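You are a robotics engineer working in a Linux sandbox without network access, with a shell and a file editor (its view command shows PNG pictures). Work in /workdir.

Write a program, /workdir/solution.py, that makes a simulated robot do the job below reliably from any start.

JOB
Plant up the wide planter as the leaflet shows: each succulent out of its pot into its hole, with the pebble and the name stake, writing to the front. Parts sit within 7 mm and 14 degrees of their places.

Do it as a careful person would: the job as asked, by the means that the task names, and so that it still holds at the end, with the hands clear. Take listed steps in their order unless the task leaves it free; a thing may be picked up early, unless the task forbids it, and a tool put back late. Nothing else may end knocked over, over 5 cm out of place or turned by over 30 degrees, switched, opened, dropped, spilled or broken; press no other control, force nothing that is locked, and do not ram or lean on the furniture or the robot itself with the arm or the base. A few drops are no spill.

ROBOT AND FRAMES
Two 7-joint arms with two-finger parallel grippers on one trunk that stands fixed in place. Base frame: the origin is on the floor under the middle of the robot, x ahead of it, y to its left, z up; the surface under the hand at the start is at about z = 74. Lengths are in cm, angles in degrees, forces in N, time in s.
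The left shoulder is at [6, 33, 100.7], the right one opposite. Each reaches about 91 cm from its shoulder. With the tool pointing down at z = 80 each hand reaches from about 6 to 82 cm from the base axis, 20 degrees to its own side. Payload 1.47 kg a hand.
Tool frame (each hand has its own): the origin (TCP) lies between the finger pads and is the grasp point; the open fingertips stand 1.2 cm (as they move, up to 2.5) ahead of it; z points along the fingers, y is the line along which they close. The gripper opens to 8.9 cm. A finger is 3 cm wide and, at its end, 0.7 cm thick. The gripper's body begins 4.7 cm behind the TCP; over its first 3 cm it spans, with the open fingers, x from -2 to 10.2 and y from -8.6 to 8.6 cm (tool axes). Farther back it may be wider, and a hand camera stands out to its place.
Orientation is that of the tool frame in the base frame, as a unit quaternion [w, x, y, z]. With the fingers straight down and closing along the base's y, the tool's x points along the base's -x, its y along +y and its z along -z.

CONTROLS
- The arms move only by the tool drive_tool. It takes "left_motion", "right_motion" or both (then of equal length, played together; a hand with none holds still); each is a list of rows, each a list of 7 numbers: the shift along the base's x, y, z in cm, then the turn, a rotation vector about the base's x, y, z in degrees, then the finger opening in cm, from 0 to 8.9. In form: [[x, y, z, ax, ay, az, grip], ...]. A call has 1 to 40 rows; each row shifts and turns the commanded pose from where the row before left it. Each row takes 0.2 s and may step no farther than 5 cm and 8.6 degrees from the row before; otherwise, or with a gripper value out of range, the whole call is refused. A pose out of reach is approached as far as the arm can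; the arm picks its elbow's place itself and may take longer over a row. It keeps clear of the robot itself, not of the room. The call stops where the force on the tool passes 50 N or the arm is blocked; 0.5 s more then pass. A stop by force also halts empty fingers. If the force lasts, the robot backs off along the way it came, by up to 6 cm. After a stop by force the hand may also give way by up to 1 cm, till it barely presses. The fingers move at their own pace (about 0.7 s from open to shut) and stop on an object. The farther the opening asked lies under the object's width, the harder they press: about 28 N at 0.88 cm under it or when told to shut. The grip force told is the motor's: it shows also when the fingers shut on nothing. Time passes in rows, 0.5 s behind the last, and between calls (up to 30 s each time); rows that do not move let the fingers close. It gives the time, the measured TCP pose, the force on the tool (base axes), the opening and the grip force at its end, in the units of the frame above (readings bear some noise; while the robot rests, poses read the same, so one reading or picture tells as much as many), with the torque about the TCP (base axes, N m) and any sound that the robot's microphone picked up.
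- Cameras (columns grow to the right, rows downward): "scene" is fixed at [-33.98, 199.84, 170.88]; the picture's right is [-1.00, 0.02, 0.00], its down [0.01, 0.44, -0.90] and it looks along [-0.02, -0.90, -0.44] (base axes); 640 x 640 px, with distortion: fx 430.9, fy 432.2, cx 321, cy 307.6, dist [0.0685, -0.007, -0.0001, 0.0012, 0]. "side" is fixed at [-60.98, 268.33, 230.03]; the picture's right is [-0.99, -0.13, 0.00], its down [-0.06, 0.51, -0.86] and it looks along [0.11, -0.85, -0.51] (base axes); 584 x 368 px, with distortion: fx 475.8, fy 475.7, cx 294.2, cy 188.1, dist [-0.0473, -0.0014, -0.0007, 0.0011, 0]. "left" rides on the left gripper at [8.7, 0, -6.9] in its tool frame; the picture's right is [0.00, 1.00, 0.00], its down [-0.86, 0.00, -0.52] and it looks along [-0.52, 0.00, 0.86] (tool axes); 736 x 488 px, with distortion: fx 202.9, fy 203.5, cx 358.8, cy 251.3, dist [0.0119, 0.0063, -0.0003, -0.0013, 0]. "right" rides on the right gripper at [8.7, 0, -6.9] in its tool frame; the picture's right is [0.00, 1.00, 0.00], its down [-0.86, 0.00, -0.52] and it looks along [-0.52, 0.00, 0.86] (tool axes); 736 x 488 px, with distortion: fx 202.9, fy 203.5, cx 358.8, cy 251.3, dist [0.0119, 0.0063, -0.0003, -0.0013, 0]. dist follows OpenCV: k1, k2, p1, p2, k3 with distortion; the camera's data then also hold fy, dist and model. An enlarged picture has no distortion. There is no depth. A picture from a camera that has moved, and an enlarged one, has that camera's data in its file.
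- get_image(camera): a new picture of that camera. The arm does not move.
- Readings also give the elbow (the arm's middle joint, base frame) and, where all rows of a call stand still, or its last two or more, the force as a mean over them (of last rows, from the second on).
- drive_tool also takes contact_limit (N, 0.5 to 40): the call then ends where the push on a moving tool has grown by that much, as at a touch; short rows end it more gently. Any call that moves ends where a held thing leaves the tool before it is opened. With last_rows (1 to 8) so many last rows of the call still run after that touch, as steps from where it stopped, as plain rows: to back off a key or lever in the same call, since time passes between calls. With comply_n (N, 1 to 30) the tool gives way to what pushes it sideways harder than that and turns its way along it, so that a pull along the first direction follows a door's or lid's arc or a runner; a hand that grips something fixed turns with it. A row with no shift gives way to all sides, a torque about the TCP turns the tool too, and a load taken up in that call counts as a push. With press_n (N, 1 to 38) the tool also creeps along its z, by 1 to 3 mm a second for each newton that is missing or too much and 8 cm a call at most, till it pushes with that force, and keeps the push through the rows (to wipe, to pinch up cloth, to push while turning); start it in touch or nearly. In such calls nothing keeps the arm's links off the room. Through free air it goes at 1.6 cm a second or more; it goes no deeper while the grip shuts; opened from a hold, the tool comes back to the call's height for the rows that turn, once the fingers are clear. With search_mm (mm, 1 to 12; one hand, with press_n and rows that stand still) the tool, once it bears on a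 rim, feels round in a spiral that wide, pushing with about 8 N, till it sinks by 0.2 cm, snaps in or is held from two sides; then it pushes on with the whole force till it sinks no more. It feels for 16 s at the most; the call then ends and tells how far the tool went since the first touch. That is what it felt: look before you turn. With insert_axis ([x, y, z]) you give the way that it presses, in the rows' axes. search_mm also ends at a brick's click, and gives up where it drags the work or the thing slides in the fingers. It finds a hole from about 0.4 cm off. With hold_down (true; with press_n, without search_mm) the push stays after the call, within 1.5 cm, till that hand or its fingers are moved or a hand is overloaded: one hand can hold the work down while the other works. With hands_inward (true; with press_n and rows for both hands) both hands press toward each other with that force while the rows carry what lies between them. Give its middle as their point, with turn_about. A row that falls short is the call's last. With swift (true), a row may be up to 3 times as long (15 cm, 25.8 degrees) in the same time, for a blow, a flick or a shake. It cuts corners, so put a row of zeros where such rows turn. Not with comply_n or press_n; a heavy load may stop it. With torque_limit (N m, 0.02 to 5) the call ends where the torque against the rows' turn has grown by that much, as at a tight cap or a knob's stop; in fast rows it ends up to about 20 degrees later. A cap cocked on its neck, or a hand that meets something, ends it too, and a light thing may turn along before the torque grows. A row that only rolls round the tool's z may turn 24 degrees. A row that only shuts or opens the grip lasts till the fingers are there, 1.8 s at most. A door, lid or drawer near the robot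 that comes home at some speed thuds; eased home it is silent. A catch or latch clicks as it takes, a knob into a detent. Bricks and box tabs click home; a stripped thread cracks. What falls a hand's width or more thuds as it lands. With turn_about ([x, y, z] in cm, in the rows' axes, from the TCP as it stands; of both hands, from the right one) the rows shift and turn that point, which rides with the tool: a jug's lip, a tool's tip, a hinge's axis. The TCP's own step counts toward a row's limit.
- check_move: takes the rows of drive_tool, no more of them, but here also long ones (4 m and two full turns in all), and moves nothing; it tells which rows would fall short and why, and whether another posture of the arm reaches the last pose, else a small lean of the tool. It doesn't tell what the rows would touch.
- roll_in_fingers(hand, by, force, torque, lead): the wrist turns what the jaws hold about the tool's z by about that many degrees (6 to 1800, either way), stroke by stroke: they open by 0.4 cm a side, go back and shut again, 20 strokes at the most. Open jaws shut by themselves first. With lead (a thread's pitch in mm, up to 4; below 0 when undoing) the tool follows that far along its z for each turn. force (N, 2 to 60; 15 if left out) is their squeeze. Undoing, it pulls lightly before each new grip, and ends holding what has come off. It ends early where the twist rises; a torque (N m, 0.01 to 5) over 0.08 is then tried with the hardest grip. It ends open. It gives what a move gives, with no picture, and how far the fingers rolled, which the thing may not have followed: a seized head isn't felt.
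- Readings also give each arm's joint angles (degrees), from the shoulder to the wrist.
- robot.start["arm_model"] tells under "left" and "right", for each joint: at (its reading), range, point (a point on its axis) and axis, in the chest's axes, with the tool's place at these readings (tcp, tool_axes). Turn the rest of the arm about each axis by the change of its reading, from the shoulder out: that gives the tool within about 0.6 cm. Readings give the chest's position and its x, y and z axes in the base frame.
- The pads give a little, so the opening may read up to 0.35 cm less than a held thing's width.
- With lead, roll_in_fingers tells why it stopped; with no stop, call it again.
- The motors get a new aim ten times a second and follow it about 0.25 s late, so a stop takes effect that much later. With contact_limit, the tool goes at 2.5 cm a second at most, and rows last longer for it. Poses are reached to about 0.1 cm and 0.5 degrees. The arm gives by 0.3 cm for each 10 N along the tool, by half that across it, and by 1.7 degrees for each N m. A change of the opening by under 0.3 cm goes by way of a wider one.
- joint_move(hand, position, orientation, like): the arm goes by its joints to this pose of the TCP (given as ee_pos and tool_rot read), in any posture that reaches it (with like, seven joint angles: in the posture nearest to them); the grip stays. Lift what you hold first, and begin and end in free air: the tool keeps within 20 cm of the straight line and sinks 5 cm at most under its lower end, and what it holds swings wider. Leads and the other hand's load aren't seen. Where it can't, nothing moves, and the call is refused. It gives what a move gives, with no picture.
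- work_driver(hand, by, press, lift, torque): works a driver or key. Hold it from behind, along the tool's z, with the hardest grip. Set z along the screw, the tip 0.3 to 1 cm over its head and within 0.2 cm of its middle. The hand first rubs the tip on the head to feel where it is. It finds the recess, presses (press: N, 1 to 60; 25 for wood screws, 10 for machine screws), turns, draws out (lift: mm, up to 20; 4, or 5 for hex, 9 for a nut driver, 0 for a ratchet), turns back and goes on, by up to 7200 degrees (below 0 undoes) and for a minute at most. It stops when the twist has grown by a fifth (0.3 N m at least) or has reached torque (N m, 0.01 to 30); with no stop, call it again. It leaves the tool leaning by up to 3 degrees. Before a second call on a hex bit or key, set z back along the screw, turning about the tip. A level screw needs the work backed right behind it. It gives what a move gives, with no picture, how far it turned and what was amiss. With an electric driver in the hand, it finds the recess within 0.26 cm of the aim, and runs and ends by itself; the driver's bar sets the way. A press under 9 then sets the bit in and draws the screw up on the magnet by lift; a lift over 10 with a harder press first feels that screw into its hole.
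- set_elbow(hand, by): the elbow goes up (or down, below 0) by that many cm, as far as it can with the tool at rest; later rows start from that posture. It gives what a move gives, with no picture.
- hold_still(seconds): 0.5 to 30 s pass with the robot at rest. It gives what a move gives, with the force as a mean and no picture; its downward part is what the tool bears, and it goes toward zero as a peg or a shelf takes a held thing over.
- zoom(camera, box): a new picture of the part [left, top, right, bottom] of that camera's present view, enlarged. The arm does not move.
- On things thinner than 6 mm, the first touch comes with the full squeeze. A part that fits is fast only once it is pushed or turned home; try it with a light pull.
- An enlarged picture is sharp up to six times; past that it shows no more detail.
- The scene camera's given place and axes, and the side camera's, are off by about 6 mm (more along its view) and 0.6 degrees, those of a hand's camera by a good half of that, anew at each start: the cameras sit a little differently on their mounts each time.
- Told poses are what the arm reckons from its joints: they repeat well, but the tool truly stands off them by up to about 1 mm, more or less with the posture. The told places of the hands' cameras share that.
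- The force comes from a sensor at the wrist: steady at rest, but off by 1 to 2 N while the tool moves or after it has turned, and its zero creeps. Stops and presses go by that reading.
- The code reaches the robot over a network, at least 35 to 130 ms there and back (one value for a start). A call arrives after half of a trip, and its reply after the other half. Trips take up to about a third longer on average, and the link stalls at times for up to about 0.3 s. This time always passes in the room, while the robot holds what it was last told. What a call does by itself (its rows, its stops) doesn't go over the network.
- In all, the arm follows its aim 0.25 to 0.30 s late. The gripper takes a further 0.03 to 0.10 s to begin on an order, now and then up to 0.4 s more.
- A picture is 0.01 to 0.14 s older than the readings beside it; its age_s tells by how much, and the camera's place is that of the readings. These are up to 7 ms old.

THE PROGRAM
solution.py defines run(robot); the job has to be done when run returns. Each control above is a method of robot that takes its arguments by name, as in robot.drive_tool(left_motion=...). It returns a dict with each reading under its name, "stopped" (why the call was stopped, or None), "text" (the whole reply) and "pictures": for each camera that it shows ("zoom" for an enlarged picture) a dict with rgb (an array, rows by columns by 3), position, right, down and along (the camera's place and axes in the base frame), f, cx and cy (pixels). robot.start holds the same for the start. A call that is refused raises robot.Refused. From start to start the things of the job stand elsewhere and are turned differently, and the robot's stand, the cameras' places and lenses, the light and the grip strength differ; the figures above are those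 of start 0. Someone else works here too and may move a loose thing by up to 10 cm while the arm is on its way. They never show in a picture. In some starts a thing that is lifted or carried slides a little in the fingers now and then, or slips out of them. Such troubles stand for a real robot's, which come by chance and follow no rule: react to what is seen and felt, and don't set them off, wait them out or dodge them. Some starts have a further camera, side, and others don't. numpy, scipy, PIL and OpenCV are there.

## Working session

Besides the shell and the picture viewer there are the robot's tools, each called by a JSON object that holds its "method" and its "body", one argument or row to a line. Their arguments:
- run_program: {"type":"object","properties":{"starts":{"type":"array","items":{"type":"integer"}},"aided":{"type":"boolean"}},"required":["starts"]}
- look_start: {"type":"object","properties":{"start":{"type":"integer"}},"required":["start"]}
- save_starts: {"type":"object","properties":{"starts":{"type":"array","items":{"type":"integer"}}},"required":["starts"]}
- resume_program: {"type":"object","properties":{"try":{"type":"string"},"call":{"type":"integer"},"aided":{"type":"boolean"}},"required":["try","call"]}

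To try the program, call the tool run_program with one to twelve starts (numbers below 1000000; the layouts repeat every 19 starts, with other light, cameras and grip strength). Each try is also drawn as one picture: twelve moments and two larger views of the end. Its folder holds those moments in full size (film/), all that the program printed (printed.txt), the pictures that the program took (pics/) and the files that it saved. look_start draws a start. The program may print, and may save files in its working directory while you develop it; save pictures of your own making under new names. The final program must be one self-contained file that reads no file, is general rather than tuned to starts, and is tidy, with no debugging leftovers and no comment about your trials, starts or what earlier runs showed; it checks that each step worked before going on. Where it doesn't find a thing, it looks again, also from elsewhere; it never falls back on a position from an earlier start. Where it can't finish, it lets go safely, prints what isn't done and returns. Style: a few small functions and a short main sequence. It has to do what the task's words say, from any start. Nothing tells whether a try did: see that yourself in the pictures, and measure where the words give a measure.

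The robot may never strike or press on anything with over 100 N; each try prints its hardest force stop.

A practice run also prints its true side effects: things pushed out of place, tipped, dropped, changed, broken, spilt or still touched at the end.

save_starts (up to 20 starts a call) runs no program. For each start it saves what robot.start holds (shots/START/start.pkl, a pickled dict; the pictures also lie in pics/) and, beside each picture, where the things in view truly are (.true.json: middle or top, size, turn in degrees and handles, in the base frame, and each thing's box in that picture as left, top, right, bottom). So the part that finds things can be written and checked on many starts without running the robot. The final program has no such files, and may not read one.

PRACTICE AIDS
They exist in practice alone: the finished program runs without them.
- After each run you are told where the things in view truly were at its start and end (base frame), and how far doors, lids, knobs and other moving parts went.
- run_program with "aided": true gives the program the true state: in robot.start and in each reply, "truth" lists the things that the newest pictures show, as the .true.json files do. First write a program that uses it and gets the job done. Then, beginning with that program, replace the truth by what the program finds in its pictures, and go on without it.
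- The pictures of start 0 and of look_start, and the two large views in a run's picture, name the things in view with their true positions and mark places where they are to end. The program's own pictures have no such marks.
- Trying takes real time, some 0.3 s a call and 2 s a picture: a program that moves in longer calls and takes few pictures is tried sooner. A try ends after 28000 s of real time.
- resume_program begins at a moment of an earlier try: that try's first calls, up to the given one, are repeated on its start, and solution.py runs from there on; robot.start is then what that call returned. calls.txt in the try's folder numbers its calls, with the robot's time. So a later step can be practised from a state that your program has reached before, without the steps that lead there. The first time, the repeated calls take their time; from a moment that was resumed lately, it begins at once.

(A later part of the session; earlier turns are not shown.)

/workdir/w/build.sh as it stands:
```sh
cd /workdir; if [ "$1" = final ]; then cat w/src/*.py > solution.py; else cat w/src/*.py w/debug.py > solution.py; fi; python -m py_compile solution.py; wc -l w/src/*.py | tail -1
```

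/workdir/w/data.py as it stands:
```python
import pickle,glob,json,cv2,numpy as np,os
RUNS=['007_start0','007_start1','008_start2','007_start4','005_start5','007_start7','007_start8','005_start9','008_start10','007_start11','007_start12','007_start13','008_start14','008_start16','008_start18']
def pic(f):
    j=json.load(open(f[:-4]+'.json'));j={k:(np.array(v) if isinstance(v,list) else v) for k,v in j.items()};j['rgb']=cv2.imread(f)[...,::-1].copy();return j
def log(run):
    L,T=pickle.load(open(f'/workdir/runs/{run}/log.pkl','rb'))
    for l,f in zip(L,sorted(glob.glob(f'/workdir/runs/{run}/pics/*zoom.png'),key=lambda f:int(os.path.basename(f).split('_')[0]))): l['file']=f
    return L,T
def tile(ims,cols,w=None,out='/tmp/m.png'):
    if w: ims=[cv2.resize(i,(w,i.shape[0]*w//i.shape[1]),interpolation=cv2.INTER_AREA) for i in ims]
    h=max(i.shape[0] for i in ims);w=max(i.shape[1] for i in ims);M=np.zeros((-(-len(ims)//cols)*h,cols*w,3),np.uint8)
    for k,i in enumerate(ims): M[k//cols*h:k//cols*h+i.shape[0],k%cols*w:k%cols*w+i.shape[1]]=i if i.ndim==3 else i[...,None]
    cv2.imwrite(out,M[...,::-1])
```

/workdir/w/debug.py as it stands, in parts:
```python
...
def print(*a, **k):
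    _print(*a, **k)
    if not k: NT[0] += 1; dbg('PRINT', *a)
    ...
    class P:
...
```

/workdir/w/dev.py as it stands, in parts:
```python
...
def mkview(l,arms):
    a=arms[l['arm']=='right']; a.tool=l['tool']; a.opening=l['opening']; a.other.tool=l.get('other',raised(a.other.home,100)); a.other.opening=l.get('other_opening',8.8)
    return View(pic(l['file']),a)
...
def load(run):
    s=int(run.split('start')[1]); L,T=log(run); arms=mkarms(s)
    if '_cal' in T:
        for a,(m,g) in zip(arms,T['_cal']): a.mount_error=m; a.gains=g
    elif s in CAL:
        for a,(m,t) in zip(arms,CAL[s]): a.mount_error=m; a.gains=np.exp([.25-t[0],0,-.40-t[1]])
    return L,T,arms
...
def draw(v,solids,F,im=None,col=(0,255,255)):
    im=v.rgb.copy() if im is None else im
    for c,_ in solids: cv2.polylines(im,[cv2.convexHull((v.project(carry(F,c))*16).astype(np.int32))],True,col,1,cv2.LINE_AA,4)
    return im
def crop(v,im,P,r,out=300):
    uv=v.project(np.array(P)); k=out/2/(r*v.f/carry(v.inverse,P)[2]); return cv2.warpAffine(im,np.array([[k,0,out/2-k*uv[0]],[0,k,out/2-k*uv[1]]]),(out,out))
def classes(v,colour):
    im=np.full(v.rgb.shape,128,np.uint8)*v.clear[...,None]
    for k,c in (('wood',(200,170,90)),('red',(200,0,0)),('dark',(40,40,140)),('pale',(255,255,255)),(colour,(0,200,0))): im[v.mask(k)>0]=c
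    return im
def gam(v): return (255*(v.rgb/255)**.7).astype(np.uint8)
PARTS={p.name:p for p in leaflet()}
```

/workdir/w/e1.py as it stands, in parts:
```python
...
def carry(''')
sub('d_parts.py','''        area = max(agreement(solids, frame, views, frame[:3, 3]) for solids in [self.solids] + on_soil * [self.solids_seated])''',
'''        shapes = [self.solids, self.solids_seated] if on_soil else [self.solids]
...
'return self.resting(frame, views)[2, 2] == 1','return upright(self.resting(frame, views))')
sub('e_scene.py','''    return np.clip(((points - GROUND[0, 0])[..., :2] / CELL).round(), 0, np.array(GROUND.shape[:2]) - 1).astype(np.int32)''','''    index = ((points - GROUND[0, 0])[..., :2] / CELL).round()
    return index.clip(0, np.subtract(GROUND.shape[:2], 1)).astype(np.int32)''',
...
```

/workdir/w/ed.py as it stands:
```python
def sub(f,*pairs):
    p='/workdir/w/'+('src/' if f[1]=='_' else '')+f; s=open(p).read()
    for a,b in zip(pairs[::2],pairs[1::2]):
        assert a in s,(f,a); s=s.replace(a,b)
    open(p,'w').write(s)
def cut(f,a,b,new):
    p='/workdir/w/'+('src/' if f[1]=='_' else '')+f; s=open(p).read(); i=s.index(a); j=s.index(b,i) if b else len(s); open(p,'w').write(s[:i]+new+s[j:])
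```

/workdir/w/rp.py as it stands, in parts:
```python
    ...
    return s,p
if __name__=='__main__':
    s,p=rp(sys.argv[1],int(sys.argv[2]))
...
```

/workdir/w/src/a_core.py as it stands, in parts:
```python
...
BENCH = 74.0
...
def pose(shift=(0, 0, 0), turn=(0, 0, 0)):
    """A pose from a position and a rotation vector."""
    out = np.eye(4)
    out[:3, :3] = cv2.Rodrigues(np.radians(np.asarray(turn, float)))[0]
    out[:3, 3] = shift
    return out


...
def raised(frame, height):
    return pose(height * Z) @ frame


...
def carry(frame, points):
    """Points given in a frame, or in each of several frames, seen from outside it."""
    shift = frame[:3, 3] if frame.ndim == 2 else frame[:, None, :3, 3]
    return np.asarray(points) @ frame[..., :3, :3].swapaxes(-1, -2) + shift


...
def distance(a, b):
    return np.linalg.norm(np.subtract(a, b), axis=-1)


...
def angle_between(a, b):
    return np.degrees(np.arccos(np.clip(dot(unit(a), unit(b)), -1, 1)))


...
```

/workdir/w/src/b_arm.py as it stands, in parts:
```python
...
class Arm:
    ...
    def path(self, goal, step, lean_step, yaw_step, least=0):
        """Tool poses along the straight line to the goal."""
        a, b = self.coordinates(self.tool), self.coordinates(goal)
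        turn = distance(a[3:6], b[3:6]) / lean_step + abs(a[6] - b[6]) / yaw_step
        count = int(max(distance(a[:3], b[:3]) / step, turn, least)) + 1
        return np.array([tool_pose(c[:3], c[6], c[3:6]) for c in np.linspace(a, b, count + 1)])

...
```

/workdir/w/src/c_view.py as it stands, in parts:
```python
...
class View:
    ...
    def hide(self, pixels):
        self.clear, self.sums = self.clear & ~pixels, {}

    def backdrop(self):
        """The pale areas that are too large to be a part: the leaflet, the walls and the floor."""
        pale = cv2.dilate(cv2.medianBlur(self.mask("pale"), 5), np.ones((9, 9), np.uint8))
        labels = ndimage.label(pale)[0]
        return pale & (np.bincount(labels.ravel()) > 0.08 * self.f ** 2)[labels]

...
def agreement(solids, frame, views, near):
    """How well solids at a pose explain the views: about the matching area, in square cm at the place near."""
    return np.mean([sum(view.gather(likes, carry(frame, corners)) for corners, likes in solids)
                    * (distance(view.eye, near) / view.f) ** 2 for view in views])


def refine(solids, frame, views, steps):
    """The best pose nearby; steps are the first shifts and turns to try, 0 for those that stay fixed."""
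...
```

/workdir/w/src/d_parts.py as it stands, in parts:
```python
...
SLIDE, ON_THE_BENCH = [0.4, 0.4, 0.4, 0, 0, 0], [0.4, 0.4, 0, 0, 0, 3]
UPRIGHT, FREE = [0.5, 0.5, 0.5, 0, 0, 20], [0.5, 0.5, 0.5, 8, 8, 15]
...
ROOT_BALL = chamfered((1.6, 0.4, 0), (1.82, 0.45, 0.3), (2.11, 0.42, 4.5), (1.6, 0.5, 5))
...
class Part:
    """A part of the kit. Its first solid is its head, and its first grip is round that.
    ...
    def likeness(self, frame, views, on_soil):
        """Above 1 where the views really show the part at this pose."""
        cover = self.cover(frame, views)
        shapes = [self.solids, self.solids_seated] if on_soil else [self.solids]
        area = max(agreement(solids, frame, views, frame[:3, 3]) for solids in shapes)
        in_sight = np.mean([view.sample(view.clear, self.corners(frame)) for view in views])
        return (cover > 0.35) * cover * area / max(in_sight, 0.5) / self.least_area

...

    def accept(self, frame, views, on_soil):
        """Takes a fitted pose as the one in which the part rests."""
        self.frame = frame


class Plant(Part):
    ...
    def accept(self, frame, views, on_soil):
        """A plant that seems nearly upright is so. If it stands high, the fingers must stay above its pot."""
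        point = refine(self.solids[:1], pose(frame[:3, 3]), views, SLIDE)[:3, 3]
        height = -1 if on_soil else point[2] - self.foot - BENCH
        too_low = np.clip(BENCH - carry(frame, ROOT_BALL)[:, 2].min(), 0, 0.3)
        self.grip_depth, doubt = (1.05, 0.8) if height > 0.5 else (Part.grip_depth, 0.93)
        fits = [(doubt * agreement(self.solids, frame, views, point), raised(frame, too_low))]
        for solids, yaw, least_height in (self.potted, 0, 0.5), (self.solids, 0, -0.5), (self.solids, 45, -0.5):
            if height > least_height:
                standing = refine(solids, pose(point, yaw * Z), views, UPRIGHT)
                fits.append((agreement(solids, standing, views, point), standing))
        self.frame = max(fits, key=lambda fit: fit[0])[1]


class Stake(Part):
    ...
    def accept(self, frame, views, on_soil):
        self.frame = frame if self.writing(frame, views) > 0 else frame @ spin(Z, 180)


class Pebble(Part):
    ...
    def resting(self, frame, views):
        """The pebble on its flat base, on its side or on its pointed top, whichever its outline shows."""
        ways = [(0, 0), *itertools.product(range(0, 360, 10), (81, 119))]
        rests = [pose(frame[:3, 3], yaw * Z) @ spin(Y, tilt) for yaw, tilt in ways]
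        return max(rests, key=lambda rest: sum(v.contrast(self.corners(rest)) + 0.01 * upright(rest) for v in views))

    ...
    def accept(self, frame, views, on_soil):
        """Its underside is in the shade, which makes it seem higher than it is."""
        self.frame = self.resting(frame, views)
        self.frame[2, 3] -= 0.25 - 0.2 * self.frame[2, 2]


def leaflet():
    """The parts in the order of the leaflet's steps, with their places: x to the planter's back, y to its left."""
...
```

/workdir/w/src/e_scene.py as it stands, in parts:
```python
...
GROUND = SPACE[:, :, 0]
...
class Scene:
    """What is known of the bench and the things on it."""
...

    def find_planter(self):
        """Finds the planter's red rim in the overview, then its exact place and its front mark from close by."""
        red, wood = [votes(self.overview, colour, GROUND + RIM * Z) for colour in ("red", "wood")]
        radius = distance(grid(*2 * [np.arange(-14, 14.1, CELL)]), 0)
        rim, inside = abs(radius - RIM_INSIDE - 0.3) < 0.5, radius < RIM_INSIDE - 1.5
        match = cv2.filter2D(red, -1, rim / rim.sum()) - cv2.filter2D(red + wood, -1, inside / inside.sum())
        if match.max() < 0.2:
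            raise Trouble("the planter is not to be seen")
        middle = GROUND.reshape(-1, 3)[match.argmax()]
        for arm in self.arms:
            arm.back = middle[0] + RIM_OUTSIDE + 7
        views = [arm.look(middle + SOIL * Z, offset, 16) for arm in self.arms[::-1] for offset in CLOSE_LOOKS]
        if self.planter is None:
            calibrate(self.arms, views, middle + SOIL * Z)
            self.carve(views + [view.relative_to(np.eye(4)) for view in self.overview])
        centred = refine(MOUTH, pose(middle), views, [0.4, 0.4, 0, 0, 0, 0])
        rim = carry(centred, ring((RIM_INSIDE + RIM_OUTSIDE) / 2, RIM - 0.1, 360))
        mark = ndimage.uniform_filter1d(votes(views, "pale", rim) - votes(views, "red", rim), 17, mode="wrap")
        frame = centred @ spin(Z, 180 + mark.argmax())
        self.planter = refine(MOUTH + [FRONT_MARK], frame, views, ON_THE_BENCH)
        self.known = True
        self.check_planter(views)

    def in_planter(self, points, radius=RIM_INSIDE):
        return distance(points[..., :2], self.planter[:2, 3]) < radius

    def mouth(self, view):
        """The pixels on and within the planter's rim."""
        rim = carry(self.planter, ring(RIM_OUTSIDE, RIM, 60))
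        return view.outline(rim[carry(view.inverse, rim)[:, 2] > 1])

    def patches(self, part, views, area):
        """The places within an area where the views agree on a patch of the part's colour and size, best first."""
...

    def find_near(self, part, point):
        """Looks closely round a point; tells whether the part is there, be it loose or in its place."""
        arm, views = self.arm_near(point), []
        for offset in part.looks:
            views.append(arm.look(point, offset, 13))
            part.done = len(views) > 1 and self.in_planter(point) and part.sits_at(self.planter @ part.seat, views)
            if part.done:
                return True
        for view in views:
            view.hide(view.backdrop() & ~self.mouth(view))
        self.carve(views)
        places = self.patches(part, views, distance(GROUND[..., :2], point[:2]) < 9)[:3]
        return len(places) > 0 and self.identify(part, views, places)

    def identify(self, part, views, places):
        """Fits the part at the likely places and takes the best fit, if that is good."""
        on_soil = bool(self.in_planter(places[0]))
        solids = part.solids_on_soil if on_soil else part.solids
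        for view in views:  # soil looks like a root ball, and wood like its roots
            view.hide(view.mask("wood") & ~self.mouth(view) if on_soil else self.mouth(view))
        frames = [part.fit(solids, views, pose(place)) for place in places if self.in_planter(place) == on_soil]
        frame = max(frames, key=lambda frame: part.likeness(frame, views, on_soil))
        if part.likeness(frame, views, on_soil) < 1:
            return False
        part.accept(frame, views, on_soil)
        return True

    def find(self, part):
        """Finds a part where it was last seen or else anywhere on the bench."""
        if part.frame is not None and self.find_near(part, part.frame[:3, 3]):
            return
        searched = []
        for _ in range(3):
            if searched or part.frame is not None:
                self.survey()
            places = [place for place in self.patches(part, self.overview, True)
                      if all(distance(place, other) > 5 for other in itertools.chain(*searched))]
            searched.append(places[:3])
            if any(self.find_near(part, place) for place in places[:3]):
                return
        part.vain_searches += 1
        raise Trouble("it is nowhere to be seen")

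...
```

```bash
cd /workdir/w; cat > t1.py <<'E'
from dev import *
L,T,arms=load('043_start23')
prev={}
for i,l in enumerate(L):
    for k,t in l['T'].items():
        if 'nursery' in k and abs(prev.get(k,0)-t['tilt'])>2: print(i,k,t['centre'],t['tilt']); prev[k]=t['tilt']
p=PARTS['dwarf aloe']; F=L[78]['F']
vs=[mkview(l,arms) for l in L[75:79]]
ims=[crop(v,draw(v,p.solids,F,gam(v)),F[:3,3]-2*Z,9,330) for v in vs]+[crop(v,classes(v,'green'),F[:3,3]-2*Z,9,330) for v in vs]
vs=[mkview(l,arms) for l in L[146:150]]
ims+=[crop(v,gam(v),np.array([67,-32,81]),11,330) for v in vs]
tile(ims,4)
E
python t1.py
```

```text
43 golden sedum nursery pot [60.2, -24.2, 78.4] 23
250 dwarf aloe nursery pot [60.0, 21.0, 78.3] 22
250 purple aeonium nursery pot [60.3, 26.6, 78.3] 111
```

View /tmp/m.png

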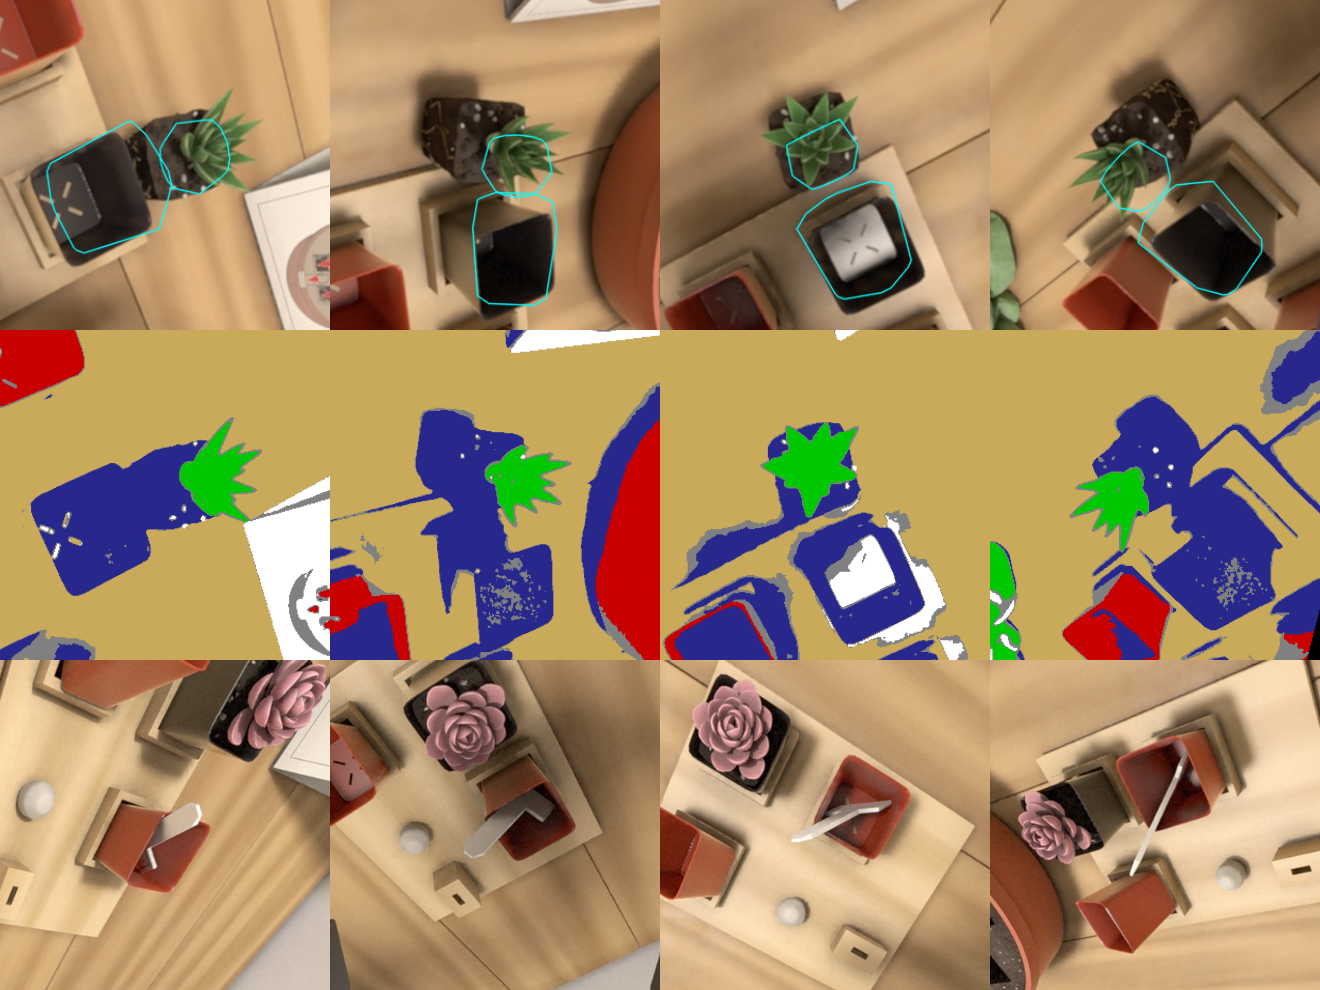

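```bash
cd /workdir/w; python - <<'E'
from ed import *
sub('d_parts.py','''        too_low = np.clip(BENCH - carry(frame, ROOT_BALL)[:, 2].min(), 0, 0.3)
        self.grip_depth, doubt = (1.05, 0.8) if height > 0.5 else (Part.grip_depth, 0.93)
        fits = [(doubt * agreement(self.solids, frame, views, point), raised(frame, too_low))]
''','''        afloat = carry(frame, ROOT_BALL)[:, 2].min() - BENCH
        self.grip_depth, trust = (1.05, 0.8) if height > 0.5 else (Part.grip_depth, 0.93)
        if afloat > 1.8 and height < 1.7:  # a dark pot nearby was taken for the root ball
            trust = 0.5
        fits = [(trust * agreement(self.solids, frame, views, point), raised(frame, np.clip(-afloat, 0, 0.3)))]
''')
E
cat > ev3.py <<'E'
# regression of identify on logged plant finds
from dev import *
import multiprocessing as mp
def work(run):
    out=[]
    try: L,T,arms=load(run)
    except Exception as e: return out
    if T.get('_planter') is None: return out
    s=Scene.__new__(Scene); s.arms=arms; s.planter=T['_planter']; s.parts=leaflet(); c=s.planter[:3,3]
    s.on_bench=(GROUND[...,0]>27)&(abs(GROUND[...,1]-c[1])<61)
    for a in arms: a.back=c[0]+20
    for i,l in enumerate(L):
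        if 'pick' in l and l['tag']=='find_near' and l['part'] in N and 'file' in l and 'F' in l:
            p=PARTS[l['part']]; vs=[mkview(k,arms) for k in L[i-3:i+1]]
            for v in vs: v.hide(v.backdrop()&~s.mouth(v))
            pl=s.patches(p,vs,distance(GROUND[...,:2],l['F'][:2,3])<9)[:1]
            acc=Plant.accept; raw=[]
            p.accept=lambda f,v,o:(raw.append(f),acc(p,f,v,o))
            if not len(pl) or not s.identify(p,vs,pl): continue
            f=raw[0]; pt=refine(p.solids[:1],pose(f[:3,3]),vs,SLIDE)[:3,3]; h=pt[2]-p.foot-BENCH
            if h>-1 and not s.in_planter(pt):
                st=max(agreement(so,refine(so,pose(pt,y*Z),vs,UPRIGHT),vs,pt) for so,y in [(p.solids,0),(p.solids,45)]+[(p.potted,0)]*int(h>.5))
                t=l['T'].get(p.name,{})
                out.append((round(st/agreement(p.solids,f,vs,pt),2),run,i,p.name[:6],'h %.1f afl %.1f raw %.0f fin %.0f true %s d %.1f'%(h,carry(f,ROOT_BALL)[:,2].min()-BENCH,angle_between(f[:3,2],Z),angle_between(p.frame[:3,2],Z),t.get('tilt'),distance(pt,f[:3,3]))))
    return out
if __name__=='__main__':
    runs=[os.path.basename(r) for r in sorted(glob.glob('/workdir/runs/0[2-9]*'))]
    with mp.Pool(2) as P: R=sum(P.map(work,runs,1),[])
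    print(len(R))
    for r in sorted(R)[:40]: print(*r)
E
time python ev3.py
```

```text
93
0.25 024_start5 36 golden h 2.3 afl 6.9 raw 91 fin 91 true 86 d 0.4
0.63 033_start125 49 golden h 0.1 afl -0.1 raw 33 fin 33 true None d 0.4
0.79 042_start197 41 dwarf  h 0.2 afl 0.0 raw 21 fin 21 true None d 0.2
0.85 024_start5 30 golden h 0.3 afl 0.0 raw 18 fin 18 true 18 d 0.1
0.85 042_start195 54 golden h 0.3 afl 0.1 raw 13 fin 13 true None d 0.1
0.88 033_start125 41 dwarf  h 0.3 afl 0.1 raw 18 fin 18 true None d 0.2
0.98 033_start122 86 copper h 0.3 afl -0.2 raw 4 fin 0 true None d 0.4
0.99 032_start103 30 blue c h -0.0 afl -0.5 raw 5 fin 0 true None d 0.4
0.99 032_start110 82 copper h 0.1 afl -0.2 raw 2 fin 0 true None d 0.3
0.99 032_start110 90 pink e h 0.1 afl -0.4 raw 3 fin 0 true None d 0.4
0.99 033_start122 30 blue c h 0.0 afl -0.4 raw 4 fin 0 true None d 0.3
0.99 035_start146 58 golden h 0.1 afl -0.2 raw 3 fin 0 true None d 0.2
0.99 042_start192 100 pink e h 0.1 afl -0.3 raw 2 fin 0 true None d 0.4
0.99 042_start195 17 purple h -0.0 afl -0.3 raw 2 fin 0 true None d 0.3
0.99 042_start197 85 pink e h 0.1 afl -0.3 raw 4 fin 0 true None d 0.4
0.99 043_start23 95 golden h 0.2 afl -0.1 raw 2 fin 0 true 0 d 0.2
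1.0 024_start5 22 dwarf  h -0.0 afl -0.3 raw 1 fin 0 true 0 d 0.3
1.0 032_start103 17 purple h 0.0 afl -0.3 raw 1 fin 0 true None d 0.2
1.0 032_start110 17 purple h -0.0 afl -0.4 raw 2 fin 0 true None d 0.4
1.0 032_start110 25 blue c h 0.0 afl -0.3 raw 2 fin 0 true None d 0.3
1.0 032_start110 30 blue c h 0.1 afl -0.4 raw 2 fin 0 true None d 0.4
1.0 033_start122 17 purple h -0.0 afl -0.2 raw 1 fin 0 true None d 0.2
1.0 033_start122 94 pink e h 0.1 afl -0.3 raw 0 fin 0 true None d 0.5
1.0 033_start125 17 purple h -0.1 afl -0.3 raw 0 fin 0 true None d 0.2
1.0 033_start125 25 blue c h 0.1 afl -0.2 raw 0 fin 0 true None d 0.3
1.0 033_start125 89 pink e h 0.1 afl -0.2 raw 2 fin 0 true None d 0.3
1.0 034_start123 17 purple h -0.0 afl -0.3 raw 1 fin 0 true None d 0.3
1.0 034_start123 25 blue c h 0.1 afl -0.4 raw 2 fin 0 true None d 0.4
1.0 034_start123 38 white  h 0.1 afl -0.3 raw 1 fin 0 true None d 0.3
1.0 034_start123 46 dwarf  h 0.0 afl -0.1 raw 1 fin 0 true None d 0.1
1.0 034_start123 68 golden h 0.0 afl -0.4 raw 3 fin 0 true None d 0.3
1.0 034_start123 100 copper h 0.2 afl -0.1 raw 1 fin 0 true None d 0.2
1.0 035_start115 17 purple h 0.1 afl -0.2 raw 0 fin 0 true None d 0.3
1.0 035_start115 25 blue c h 0.1 afl -0.2 raw 1 fin 0 true None d 0.3
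1.0 035_start115 77 golden h 0.1 afl -0.2 raw 1 fin 0 true None d 0.3
1.0 035_start115 101 copper h 0.1 afl -0.2 raw 2 fin 0 true None d 0.3
1.0 035_start146 22 purple h 0.0 afl -0.3 raw 1 fin 0 true None d 0.3
1.0 035_start146 30 blue c h 0.1 afl -0.2 raw 1 fin 0 true None d 0.3
1.0 035_start146 46 dwarf  h 0.1 afl -0.1 raw 1 fin 0 true None d 0.2
1.0 035_start151 17 purple h -0.0 afl -0.2 raw 1 fin 0 true None d 0.2
real	3m13.644s
user	5m44.425s
sys	0m7.707s
```

```bash
cd /workdir/w; cat > t1.py <<'E'
from ev3 import *
for r in work('043_start23'): print(r)
L,T,arms=load('043_start23'); p=PARTS['dwarf aloe']; f=L[78]['F']; vs=[mkview(l,arms) for l in L[75:79]]
pt=refine(p.solids[:1],pose(f[:3,3]),vs,SLIDE)[:3,3]; print(pt,f[:3,3],agreement(p.solids,f,vs,pt),[(lambda F:(F[:3,3],agreement(p.solids,F,vs,pt)))(refine(p.solids,pose(pt,y*Z),vs,UPRIGHT)) for y in (0,45)])
E
python t1.py
```

```text
(np.float64(1.0), '043_start23', 17, 'purple', 'h -0.0 afl -0.3 raw 1 fin 0 true 0 d 0.3')
(np.float64(1.0), '043_start23', 41, 'blue c', 'h 0.1 afl -0.4 raw 1 fin 0 true 0 d 0.5')
(np.float64(1.47), '043_start23', 70, 'white ', 'h 1.3 afl 1.0 raw 7 fin 0 true 0 d 0.1')
(np.float64(1.0), '043_start23', 83, 'dwarf ', 'h 0.1 afl -0.2 raw 0 fin 0 true 0 d 0.2')
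(np.float64(0.99), '043_start23', 95, 'golden', 'h 0.2 afl -0.1 raw 2 fin 0 true 0 d 0.2')
(np.float64(1.0), '043_start23', 125, 'golden', 'h 0.0 afl -0.3 raw 2 fin 0 true 0 d 0.3')
(np.float64(1.0), '043_start23', 248, 'copper', 'h 0.0 afl -0.4 raw 2 fin 0 true 0 d 0.4')
(np.float64(1.09), '043_start23', 262, 'pink e', 'h 1.3 afl 0.6 raw 20 fin 0 true 0 d 0.4')
[75.77 21.26 80.87] [74.25 21.3  80.82] 19.471382320386947 [(array([75.57, 21.32, 80.62]), np.float64(15.057410922588733)), (array([75.57, 21.34, 80.55]), np.float64(15.064091434384657))]
```

```bash
cd /workdir/w; python - <<'E'
from ed import *
sub('d_parts.py','''    def accept(self, frame, views, on_soil):
        """Takes a fitted pose as the one in which the part rests."""
        self.frame = frame
''','''    def settled(self, frame, views, on_soil):
        """The pose in which the part rests, given the fitted one."""
        return frame
''','def accept(','def settled(','        self.frame = max(fits, key','        return max(fits, key','        self.frame = frame if self.writing','        return frame if self.writing',
'''        self.frame = self.resting(frame, views)
        self.frame[2, 3] -= 0.25 - 0.2 * self.frame[2, 2]
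''','''        rest = self.resting(frame, views)
        return raised(rest, 0.2 * rest[2, 2] - 0.25)
''')
cut('e_scene.py','        frame = max(frames, key=lambda frame: part.likeness','    def find(self','''        likeness = functools.partial(part.likeness, views=views, on_soil=on_soil)
        fitted = max(frames, key=likeness)
        frame = part.settled(fitted, views, on_soil)
        if max(likeness(fitted), likeness(frame)) < 1:
            return False
        part.frame = frame
        return True

''')
E
sh build.sh
```

```text
 1236 total
```

{"method": "run_program", "body": {
  "starts": [193,194,196,200,202,203,204,206]
}}

```text
start 193: the program ran to its end; ended at 680 s after 343 calls; force stops 0; side effects: none; picture: runs/044_start193/film.png
truly, at the start (base frame, cm): white ghost plant middle [64.5, 41.4, 79.4], turned -94.0 degrees; coppertone sedum middle [70.8, 27.7, 78.2], turned 47.0 degrees; purple aeonium middle [45.1, 38.7, 78.2], turned -23.0 degrees; dwarf aloe middle [54.9, 32.8, 79.8], turned -94.0 degrees; pink echeveria middle [45.5, -26.5, 78.2], turned -127.0 degrees; blue chalk senecio middle [60.9, -36.3, 78.5], turned 134.0 degrees; golden sedum middle [50.0, -35.4, 78.2], turned -144.0 degrees; name stake middle [55.9, -30.2, 79.7], turned -89.0 degrees; river pebble middle [55.5, -23.7, 76.0], turned -89.0 degrees; golden sedum nursery pot middle [55.3, -15.2, 77.8], turned -89.0 degrees; three-pot board middle [59.9, -22.1, 75.7], turned -89.0 degrees; pink echeveria nursery pot middle [64.3, -15.0, 77.8], turned -89.0 degrees; blue chalk senecio nursery pot middle [64.5, -24.0, 77.8], turned -89.0 degrees; dwarf aloe nursery pot middle [54.9, 32.8, 77.8], turned -94.0 degrees; wide planter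 middle [59.5, 8.5, 77.9], turned -90.0 degrees; coppertone sedum nursery pot middle [63.9, 32.2, 77.8], turned -94.0 degrees
truly, at the end (base frame, cm): white ghost plant middle [59.5, 1.2, 80.4], turned 1.0 degrees; coppertone sedum middle [52.8, 5.0, 80.4], turned 0.0 degrees; purple aeonium middle [65.9, 4.9, 80.4], turned -4.0 degrees; dwarf aloe middle [59.6, 8.6, 80.8], turned -90.0 degrees; pink echeveria middle [52.7, 12.3, 80.4], turned 1.0 degrees; blue chalk senecio middle [65.8, 12.1, 80.7], turned -87.0 degrees; golden sedum middle [59.7, 16.1, 80.4], turned 180.0 degrees; name stake middle [70.3, 8.6, 82.4], turned -90.0 degrees; river pebble middle [48.9, 8.5, 81.2], turned 2.0 degrees; purple aeonium nursery pot middle [55.5, 41.8, 77.8], turned -94.0 degrees; dwarf aloe nursery pot middle [54.9, 32.8, 77.8], turned -94.0 degrees; four-pot board middle [59.7, 37.0, 75.1], turned -94.0 degrees; coppertone sedum nursery pot middle [63.9, 32.2, 77.8], turned -94.0 degrees; white ghost plant nursery pot middle [64.6, 41.2, 77.8], turned -93.0 degrees; golden sedum nursery pot middle [55.3, -15.2, 77.8], turned -89.0 degrees; three-pot board middle [59.9, -22.1, 75.7], turned -89.0 degrees
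All parts are in place.

start 194: the program ran to its end; ended at 717 s after 359 calls; force stops 0; side effects: none; picture: runs/044_start194/film.png
truly, at the start (base frame, cm): white ghost plant middle [69.0, 30.7, 79.4], turned -90.0 degrees; coppertone sedum middle [57.5, 39.5, 78.2], turned -40.0 degrees; purple aeonium middle [51.2, 25.5, 78.2], turned -8.0 degrees; dwarf aloe middle [75.6, 21.3, 78.6], turned 80.0 degrees; pink echeveria middle [69.2, -24.3, 79.4], turned -90.0 degrees; blue chalk senecio middle [52.9, -28.6, 78.5], turned 20.0 degrees; golden sedum middle [78.2, -30.6, 78.2], turned 89.0 degrees; name stake middle [60.2, -39.5, 79.7], turned -90.0 degrees; river pebble middle [60.0, -33.0, 76.0], turned -90.0 degrees; dwarf aloe nursery pot middle [60.0, 21.5, 77.8], turned -90.0 degrees; purple aeonium nursery pot middle [60.0, 30.5, 77.8], turned -90.0 degrees; golden sedum nursery pot middle [60.0, -24.5, 77.8], turned -90.0 degrees; wide planter middle [64.5, -1.5, 77.9], turned -90.0 degrees; coppertone sedum nursery pot middle [69.0, 21.5, 77.8], turned -90.0 degrees; four-pot board middle [64.5, 26.0, 75.1], turned -90.0 degrees; white ghost plant nursery pot middle [69.0, 30.5, 77.8], turned -90.0 degrees
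truly, at the end (base frame, cm): white ghost plant middle [64.6, -9.0, 80.4], turned 179.0 degrees; coppertone sedum middle [57.9, -5.2, 80.4], turned -89.0 degrees; purple aeonium middle [70.7, -4.9, 80.4], turned 0.0 degrees; dwarf aloe middle [64.4, -1.5, 80.8], turned 92.0 degrees; pink echeveria middle [58.0, 2.1, 80.4], turned 179.0 degrees; blue chalk senecio middle [71.0, 2.1, 80.7], turned 1.0 degrees; golden sedum middle [64.6, 5.7, 80.4], turned 86.0 degrees; name stake middle [74.9, -1.5, 82.4], turned -90.0 degrees; river pebble middle [53.8, -1.4, 81.2], turned -151.0 degrees; purple aeonium nursery pot middle [60.0, 30.5, 77.8], turned -90.0 degrees; golden sedum nursery pot middle [60.0, -24.5, 77.8], turned -90.0 degrees; dwarf aloe nursery pot middle [60.0, 21.5, 77.8], turned -90.0 degrees; three-pot board middle [64.5, -31.5, 75.7], turned -90.0 degrees
All parts are in place.

start 196: the program ran to its end; ended at 909 s after 441 calls; force stops 0; side effects: none; picture: runs/044_start196/film.png
truly, at the start (base frame, cm): white ghost plant middle [72.6, 40.7, 79.4], turned -88.0 degrees; coppertone sedum middle [73.2, 31.6, 79.4], turned -88.0 degrees; purple aeonium middle [51.8, 42.9, 76.2], turned -2.0 degrees; dwarf aloe middle [82.5, 35.6, 78.6], turned 179.0 degrees; pink echeveria middle [55.7, -14.8, 78.2], turned -67.0 degrees; blue chalk senecio middle [57.3, -31.4, 78.5], turned 113.0 degrees; golden sedum middle [63.3, -38.4, 78.2], turned 84.0 degrees; name stake middle [66.4, -30.2, 79.7], turned -89.0 degrees; river pebble middle [66.1, -23.7, 76.0], turned -89.0 degrees; golden sedum nursery pot middle [66.0, -15.2, 77.8], turned -89.0 degrees; pink echeveria nursery pot middle [75.0, -15.1, 77.8], turned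 -89.0 degrees; three-pot board middle [70.6, -22.1, 75.7], turned -89.0 degrees; dwarf aloe nursery pot middle [64.0, 31.2, 77.8], turned -88.0 degrees; blue chalk senecio nursery pot middle [75.1, -24.1, 77.8], turned -89.0 degrees; wide planter middle [69.5, 8.5, 77.9], turned -90.0 degrees; purple aeonium nursery pot middle [63.6, 40.2, 77.8], turned -88.0 degrees
truly, at the end (base frame, cm): white ghost plant middle [69.6, 1.1, 80.4], turned -179.0 degrees; coppertone sedum middle [63.1, 5.0, 80.4], turned -90.0 degrees; purple aeonium middle [76.3, 4.7, 80.4], turned -180.0 degrees; dwarf aloe middle [69.5, 8.5, 80.8], turned -177.0 degrees; pink echeveria middle [62.7, 12.0, 80.4], turned 0.0 degrees; blue chalk senecio middle [76.2, 12.0, 80.7], turned 92.0 degrees; golden sedum middle [69.6, 16.1, 80.4], turned 179.0 degrees; name stake middle [80.0, 8.5, 82.4], turned -90.0 degrees; river pebble middle [58.9, 8.3, 81.2], turned -179.0 degrees; purple aeonium nursery pot middle [63.6, 40.2, 77.8], turned -88.0 degrees; dwarf aloe nursery pot middle [64.0, 31.2, 77.8], turned -88.0 degrees
white ghost plant: it has moved
All parts are in place.

start 200: the program ran to its end; ended at 821 s after 449 calls; force stops 0; side effects: none; picture: runs/044_start200/film.png
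truly, at the start (base frame, cm): white ghost plant middle [64.9, 25.0, 79.4], turned -92.0 degrees; coppertone sedum middle [64.9, 15.9, 79.4], turned -92.0 degrees; purple aeonium middle [48.4, 17.4, 78.2], turned -16.0 degrees; dwarf aloe middle [58.7, 34.4, 78.6], turned -141.0 degrees; pink echeveria middle [45.9, -35.2, 78.2], turned -86.0 degrees; blue chalk senecio middle [72.4, -42.5, 78.5], turned 167.0 degrees; golden sedum middle [54.6, -52.7, 78.2], turned -24.0 degrees; name stake middle [55.2, -44.5, 79.7], turned -90.0 degrees; river pebble middle [55.0, -38.0, 76.0], turned -90.0 degrees; dwarf aloe nursery pot middle [55.7, 16.1, 77.8], turned -92.0 degrees; purple aeonium nursery pot middle [55.9, 25.1, 77.8], turned -92.0 degrees; golden sedum nursery pot middle [55.0, -29.5, 77.8], turned -90.0 degrees; wide planter middle [59.5, -6.5, 77.9], turned -90.0 degrees; coppertone sedum nursery pot middle [64.7, 15.8, 77.8], turned -92.0 degrees; four-pot board middle [60.3, 20.5, 75.1], turned -92.0 degrees; white ghost plant nursery pot middle [64.9, 24.8, 77.8], turned -92.0 degrees
truly, at the end (base frame, cm): white ghost plant middle [59.4, -14.0, 80.4], turned -180.0 degrees; coppertone sedum middle [52.6, -10.0, 80.4], turned 0.0 degrees; purple aeonium middle [65.7, -10.0, 80.4], turned 3.0 degrees; dwarf aloe middle [59.5, -6.5, 80.8], turned 3.0 degrees; pink echeveria middle [52.9, -2.9, 80.4], turned 0.0 degrees; blue chalk senecio middle [66.0, -3.0, 80.7], turned -91.0 degrees; golden sedum middle [59.5, 0.8, 80.4], turned -1.0 degrees; name stake middle [70.3, -6.6, 82.4], turned -90.0 degrees; river pebble middle [49.0, -6.5, 81.2], turned 89.0 degrees; golden sedum nursery pot middle [55.0, -29.5, 77.8], turned -90.0 degrees; purple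 aeonium nursery pot middle [55.9, 25.1, 77.8], turned -92.0 degrees; three-pot board middle [59.5, -36.5, 75.7], turned -90.0 degrees; blue chalk senecio nursery pot middle [64.0, -38.5, 77.8], turned -90.0 degrees; dwarf aloe nursery pot middle [55.7, 16.1, 77.8], turned -92.0 degrees; pink echeveria nursery pot middle [64.0, -29.5, 77.8], turned -90.0 degrees; white ghost plant nursery pot middle [65.0, 24.8, 77.8], turned -91.0 degrees
river pebble: it does not go in
All parts are in place.

start 202: the program ran to its end; ended at 1149 s after 620 calls; force stops 1, the hardest at 57 N; side effects: none; picture: runs/044_start202/film.png
truly, at the start (base frame, cm): white ghost plant middle [74.0, 30.7, 79.4], turned -90.0 degrees; coppertone sedum middle [69.9, 39.8, 78.2], turned 0.0 degrees; purple aeonium middle [56.4, 24.9, 78.2], turned 122.0 degrees; dwarf aloe middle [65.0, 21.5, 79.8], turned -90.0 degrees; pink echeveria middle [65.0, -48.1, 78.2], turned -165.0 degrees; blue chalk senecio middle [78.6, -40.2, 79.4], turned 116.0 degrees; golden sedum middle [56.5, -30.6, 78.2], turned 167.0 degrees; name stake middle [65.5, -39.3, 79.7], turned -90.0 degrees; purple aeonium nursery pot middle [65.0, 30.5, 77.8], turned -90.0 degrees; green t-shirt middle [83.8, 48.4, 77.2], its own corners (two of the hem, then the upper outer ends) [[75.9, 47.9, 74.1], [83.1, 48.8, 74.1], [88.7, 38.6, 74.1], [78.3, 56.1, 74.1]], the middle of its top edge [92.2, 46.2, 74.5], 20% lying open
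truly, at the end (base frame, cm): white ghost plant middle [69.3, -8.8, 80.4], turned -90.0 degrees; coppertone sedum middle [62.8, -5.3, 80.4], turned 179.0 degrees; purple aeonium middle [75.9, -5.3, 80.4], turned 89.0 degrees; dwarf aloe middle [69.4, -1.5, 80.8], turned -87.0 degrees; pink echeveria middle [63.2, 2.3, 80.4], turned -91.0 degrees; blue chalk senecio middle [76.1, 2.4, 80.7], turned 180.0 degrees; golden sedum middle [21.2, -6.6, 6.6], turned 21.0 degrees; name stake middle [80.4, -1.5, 82.4], turned -90.0 degrees; river pebble middle [58.9, -1.5, 81.2], turned -136.0 degrees; purple aeonium nursery pot middle [65.0, 30.5, 77.8], turned -90.0 degrees
golden sedum: it left the fingers
golden sedum: it left the fingers
golden sedum: it is nowhere to be seen
golden sedum: it is nowhere to be seen
golden sedum: it is nowhere to be seen
coppertone sedum: the left hand was stopped on its way up
Not done: golden sedum

start 203: the program ran to its end; ended at 991 s after 516 calls; force stops 0; side effects: none; picture: runs/044_start203/film.png
truly, at the start (base frame, cm): white ghost plant middle [63.9, 40.8, 79.4], turned -90.0 degrees; coppertone sedum middle [71.0, 35.4, 78.2], turned 165.0 degrees; purple aeonium middle [55.1, 52.1, 76.3], turned 172.0 degrees; dwarf aloe middle [46.9, 35.7, 78.6], turned 129.0 degrees; pink echeveria middle [43.0, -32.5, 76.3], turned 80.0 degrees; blue chalk senecio middle [61.9, -37.1, 78.5], turned -56.0 degrees; golden sedum middle [46.7, -14.0, 78.2], turned 78.0 degrees; name stake middle [55.2, -29.5, 79.7], turned -90.0 degrees; river pebble middle [53.1, -24.5, 76.0], turned 174.0 degrees; dwarf aloe nursery pot middle [54.9, 31.7, 77.8], turned -90.0 degrees; golden sedum nursery pot middle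 [55.0, -14.5, 77.8], turned -90.0 degrees; wide planter middle [59.5, 8.5, 77.9], turned -90.0 degrees; coppertone sedum nursery pot middle [63.9, 31.7, 77.8], turned -90.0 degrees; purple aeonium nursery pot middle [54.9, 40.7, 77.8], turned -90.0 degrees; three-pot board middle [59.5, -21.5, 75.7], turned -90.0 degrees; pink echeveria nursery pot middle [64.0, -14.5, 77.8], turned -90.0 degrees
truly, at the end (base frame, cm): white ghost plant middle [59.2, 1.2, 80.4], turned 2.0 degrees; coppertone sedum middle [52.6, 4.9, 80.4], turned 91.0 degrees; purple aeonium middle [66.4, 4.9, 80.4], turned -179.0 degrees; dwarf aloe middle [59.3, 8.5, 80.8], turned 89.0 degrees; pink echeveria middle [52.9, 12.1, 80.4], turned -92.0 degrees; blue chalk senecio middle [66.1, 12.0, 80.7], turned 89.0 degrees; golden sedum middle [59.3, 15.6, 80.4], turned 0.0 degrees; name stake middle [70.0, 8.6, 82.4], turned -90.0 degrees; river pebble middle [49.0, 8.6, 81.2], turned -179.0 degrees; purple aeonium nursery pot middle [54.9, 40.7, 77.8], turned -90.0 degrees; dwarf aloe nursery pot middle [54.9, 31.7, 77.8], turned -90.0 degrees; four-pot board middle [59.4, 36.2, 75.1], turned -90.0 degrees; white ghost plant nursery pot middle [63.9, 40.7, 77.8], turned -90.0 degrees; coppertone sedum nursery pot middle [63.9, 31.7, 77.8], turned -90.0 degrees; golden sedum nursery pot middle [55.0, -14.5, 77.8], turned -90.0 degrees; three-pot board middle [59.5, -21.5, 75.7], turned -90.0 degrees
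purple aeonium: the planter has moved
river pebble: it is out of reach
river pebble: it is out of reach
river pebble: the fingers did not get hold of it
All parts are in place.

start 204: the program ran to its end; ended at 745 s after 368 calls; force stops 0; side effects: none; picture: runs/044_start204/film.png
truly, at the start (base frame, cm): white ghost plant middle [74.0, 25.7, 79.4], turned -90.0 degrees; coppertone sedum middle [57.9, 28.2, 78.2], turned -18.0 degrees; purple aeonium middle [68.7, 32.9, 78.2], turned 1.0 degrees; dwarf aloe middle [67.1, 9.8, 78.6], turned -89.0 degrees; pink echeveria middle [79.2, -45.7, 79.1], turned -134.0 degrees; blue chalk senecio middle [58.3, -24.9, 78.5], turned -78.0 degrees; golden sedum middle [56.8, -47.4, 78.2], turned 70.0 degrees; name stake middle [66.1, -44.0, 79.7], turned -89.0 degrees; river pebble middle [65.7, -37.5, 76.0], turned -89.0 degrees; dwarf aloe nursery pot middle [65.0, 16.5, 77.8], turned -90.0 degrees; golden sedum nursery pot middle [65.6, -29.0, 77.8], turned -89.0 degrees; wide planter middle [69.5, -6.5, 77.9], turned -90.0 degrees; purple aeonium nursery pot middle [65.0, 25.5, 77.8], turned -90.0 degrees; coppertone sedum nursery pot middle [74.0, 16.5, 77.8], turned -90.0 degrees; four-pot board middle [69.5, 21.0, 75.1], turned -90.0 degrees; three-pot board middle [70.2, -35.9, 75.7], turned -89.0 degrees
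truly, at the end (base frame, cm): white ghost plant middle [69.5, -14.0, 80.4], turned -180.0 degrees; coppertone sedum middle [62.7, -10.1, 80.4], turned 2.0 degrees; purple aeonium middle [75.9, -10.1, 80.4], turned -2.0 degrees; dwarf aloe middle [69.3, -6.7, 80.8], turned 0.0 degrees; pink echeveria middle [63.1, -2.9, 80.4], turned -92.0 degrees; blue chalk senecio middle [76.1, -2.9, 80.7], turned -91.0 degrees; golden sedum middle [69.4, 0.9, 80.4], turned 0.0 degrees; name stake middle [80.3, -6.5, 82.4], turned -90.0 degrees; river pebble middle [58.8, -6.6, 81.2], turned -164.0 degrees; golden sedum nursery pot middle [65.6, -29.0, 77.8], turned -89.0 degrees; purple aeonium nursery pot middle [65.0, 25.5, 77.8], turned -90.0 degrees
All parts are in place.

start 206: the program ran to its end; ended at 1024 s after 522 calls; force stops 0; side effects: none; picture: runs/044_start206/film.png
truly, at the start (base frame, cm): white ghost plant middle [69.0, 35.7, 79.4], turned -90.0 degrees; coppertone sedum middle [50.1, 37.0, 78.2], turned 25.0 degrees; purple aeonium middle [51.0, 21.5, 78.2], turned -83.0 degrees; dwarf aloe middle [59.8, 44.8, 78.6], turned -163.0 degrees; pink echeveria middle [47.9, -42.7, 76.4], turned -72.0 degrees; blue chalk senecio middle [62.7, -42.0, 78.5], turned 178.0 degrees; golden sedum middle [53.0, -16.4, 78.2], turned -116.0 degrees; name stake middle [59.7, -33.6, 79.7], turned -93.0 degrees; river pebble middle [59.8, -27.1, 76.0], turned -93.0 degrees; golden sedum nursery pot middle [60.2, -18.6, 77.8], turned -93.0 degrees; dwarf aloe nursery pot middle [60.0, 26.5, 77.8], turned -90.0 degrees; wide planter middle [64.5, 3.5, 77.9], turned -90.0 degrees; three-pot board middle [64.3, -25.8, 75.7], turned -93.0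 degrees; purple aeonium nursery pot middle [60.0, 35.5, 77.8], turned -90.0 degrees; blue chalk senecio nursery pot middle [68.7, -28.1, 77.8], turned -93.0 degrees; pink echeveria nursery pot middle [69.2, -19.1, 77.8], turned -93.0 degrees
truly, at the end (base frame, cm): white ghost plant middle [64.3, -3.7, 80.4], turned -92.0 degrees; coppertone sedum middle [57.5, -0.2, 80.4], turned 89.0 degrees; purple aeonium middle [70.9, -0.3, 80.4], turned 88.0 degrees; dwarf aloe middle [64.4, 3.4, 80.8], turned -88.0 degrees; pink echeveria middle [57.7, 6.7, 80.4], turned 90.0 degrees; blue chalk senecio middle [71.0, 7.2, 80.7], turned -173.0 degrees; golden sedum middle [64.4, 10.6, 80.4], turned 0.0 degrees; name stake middle [75.0, 3.5, 82.4], turned -90.0 degrees; river pebble middle [53.8, 3.5, 81.2], turned -153.0 degrees; purple aeonium nursery pot middle [60.0, 35.5, 77.8], turned -90.0 degrees; dwarf aloe nursery pot middle [60.0, 26.5, 77.8], turned -90.0 degrees; golden sedum nursery pot middle [60.2, -18.6, 77.8], turned -93.0 degrees; four-pot board middle [64.5, 31.0, 75.1], turned -90.0 degrees
purple aeonium: it left the fingers
white ghost plant: the left hand was stopped on its way up
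golden sedum: the left hand was stopped on its way up
golden sedum: it left the fingers
All parts are in place.
```

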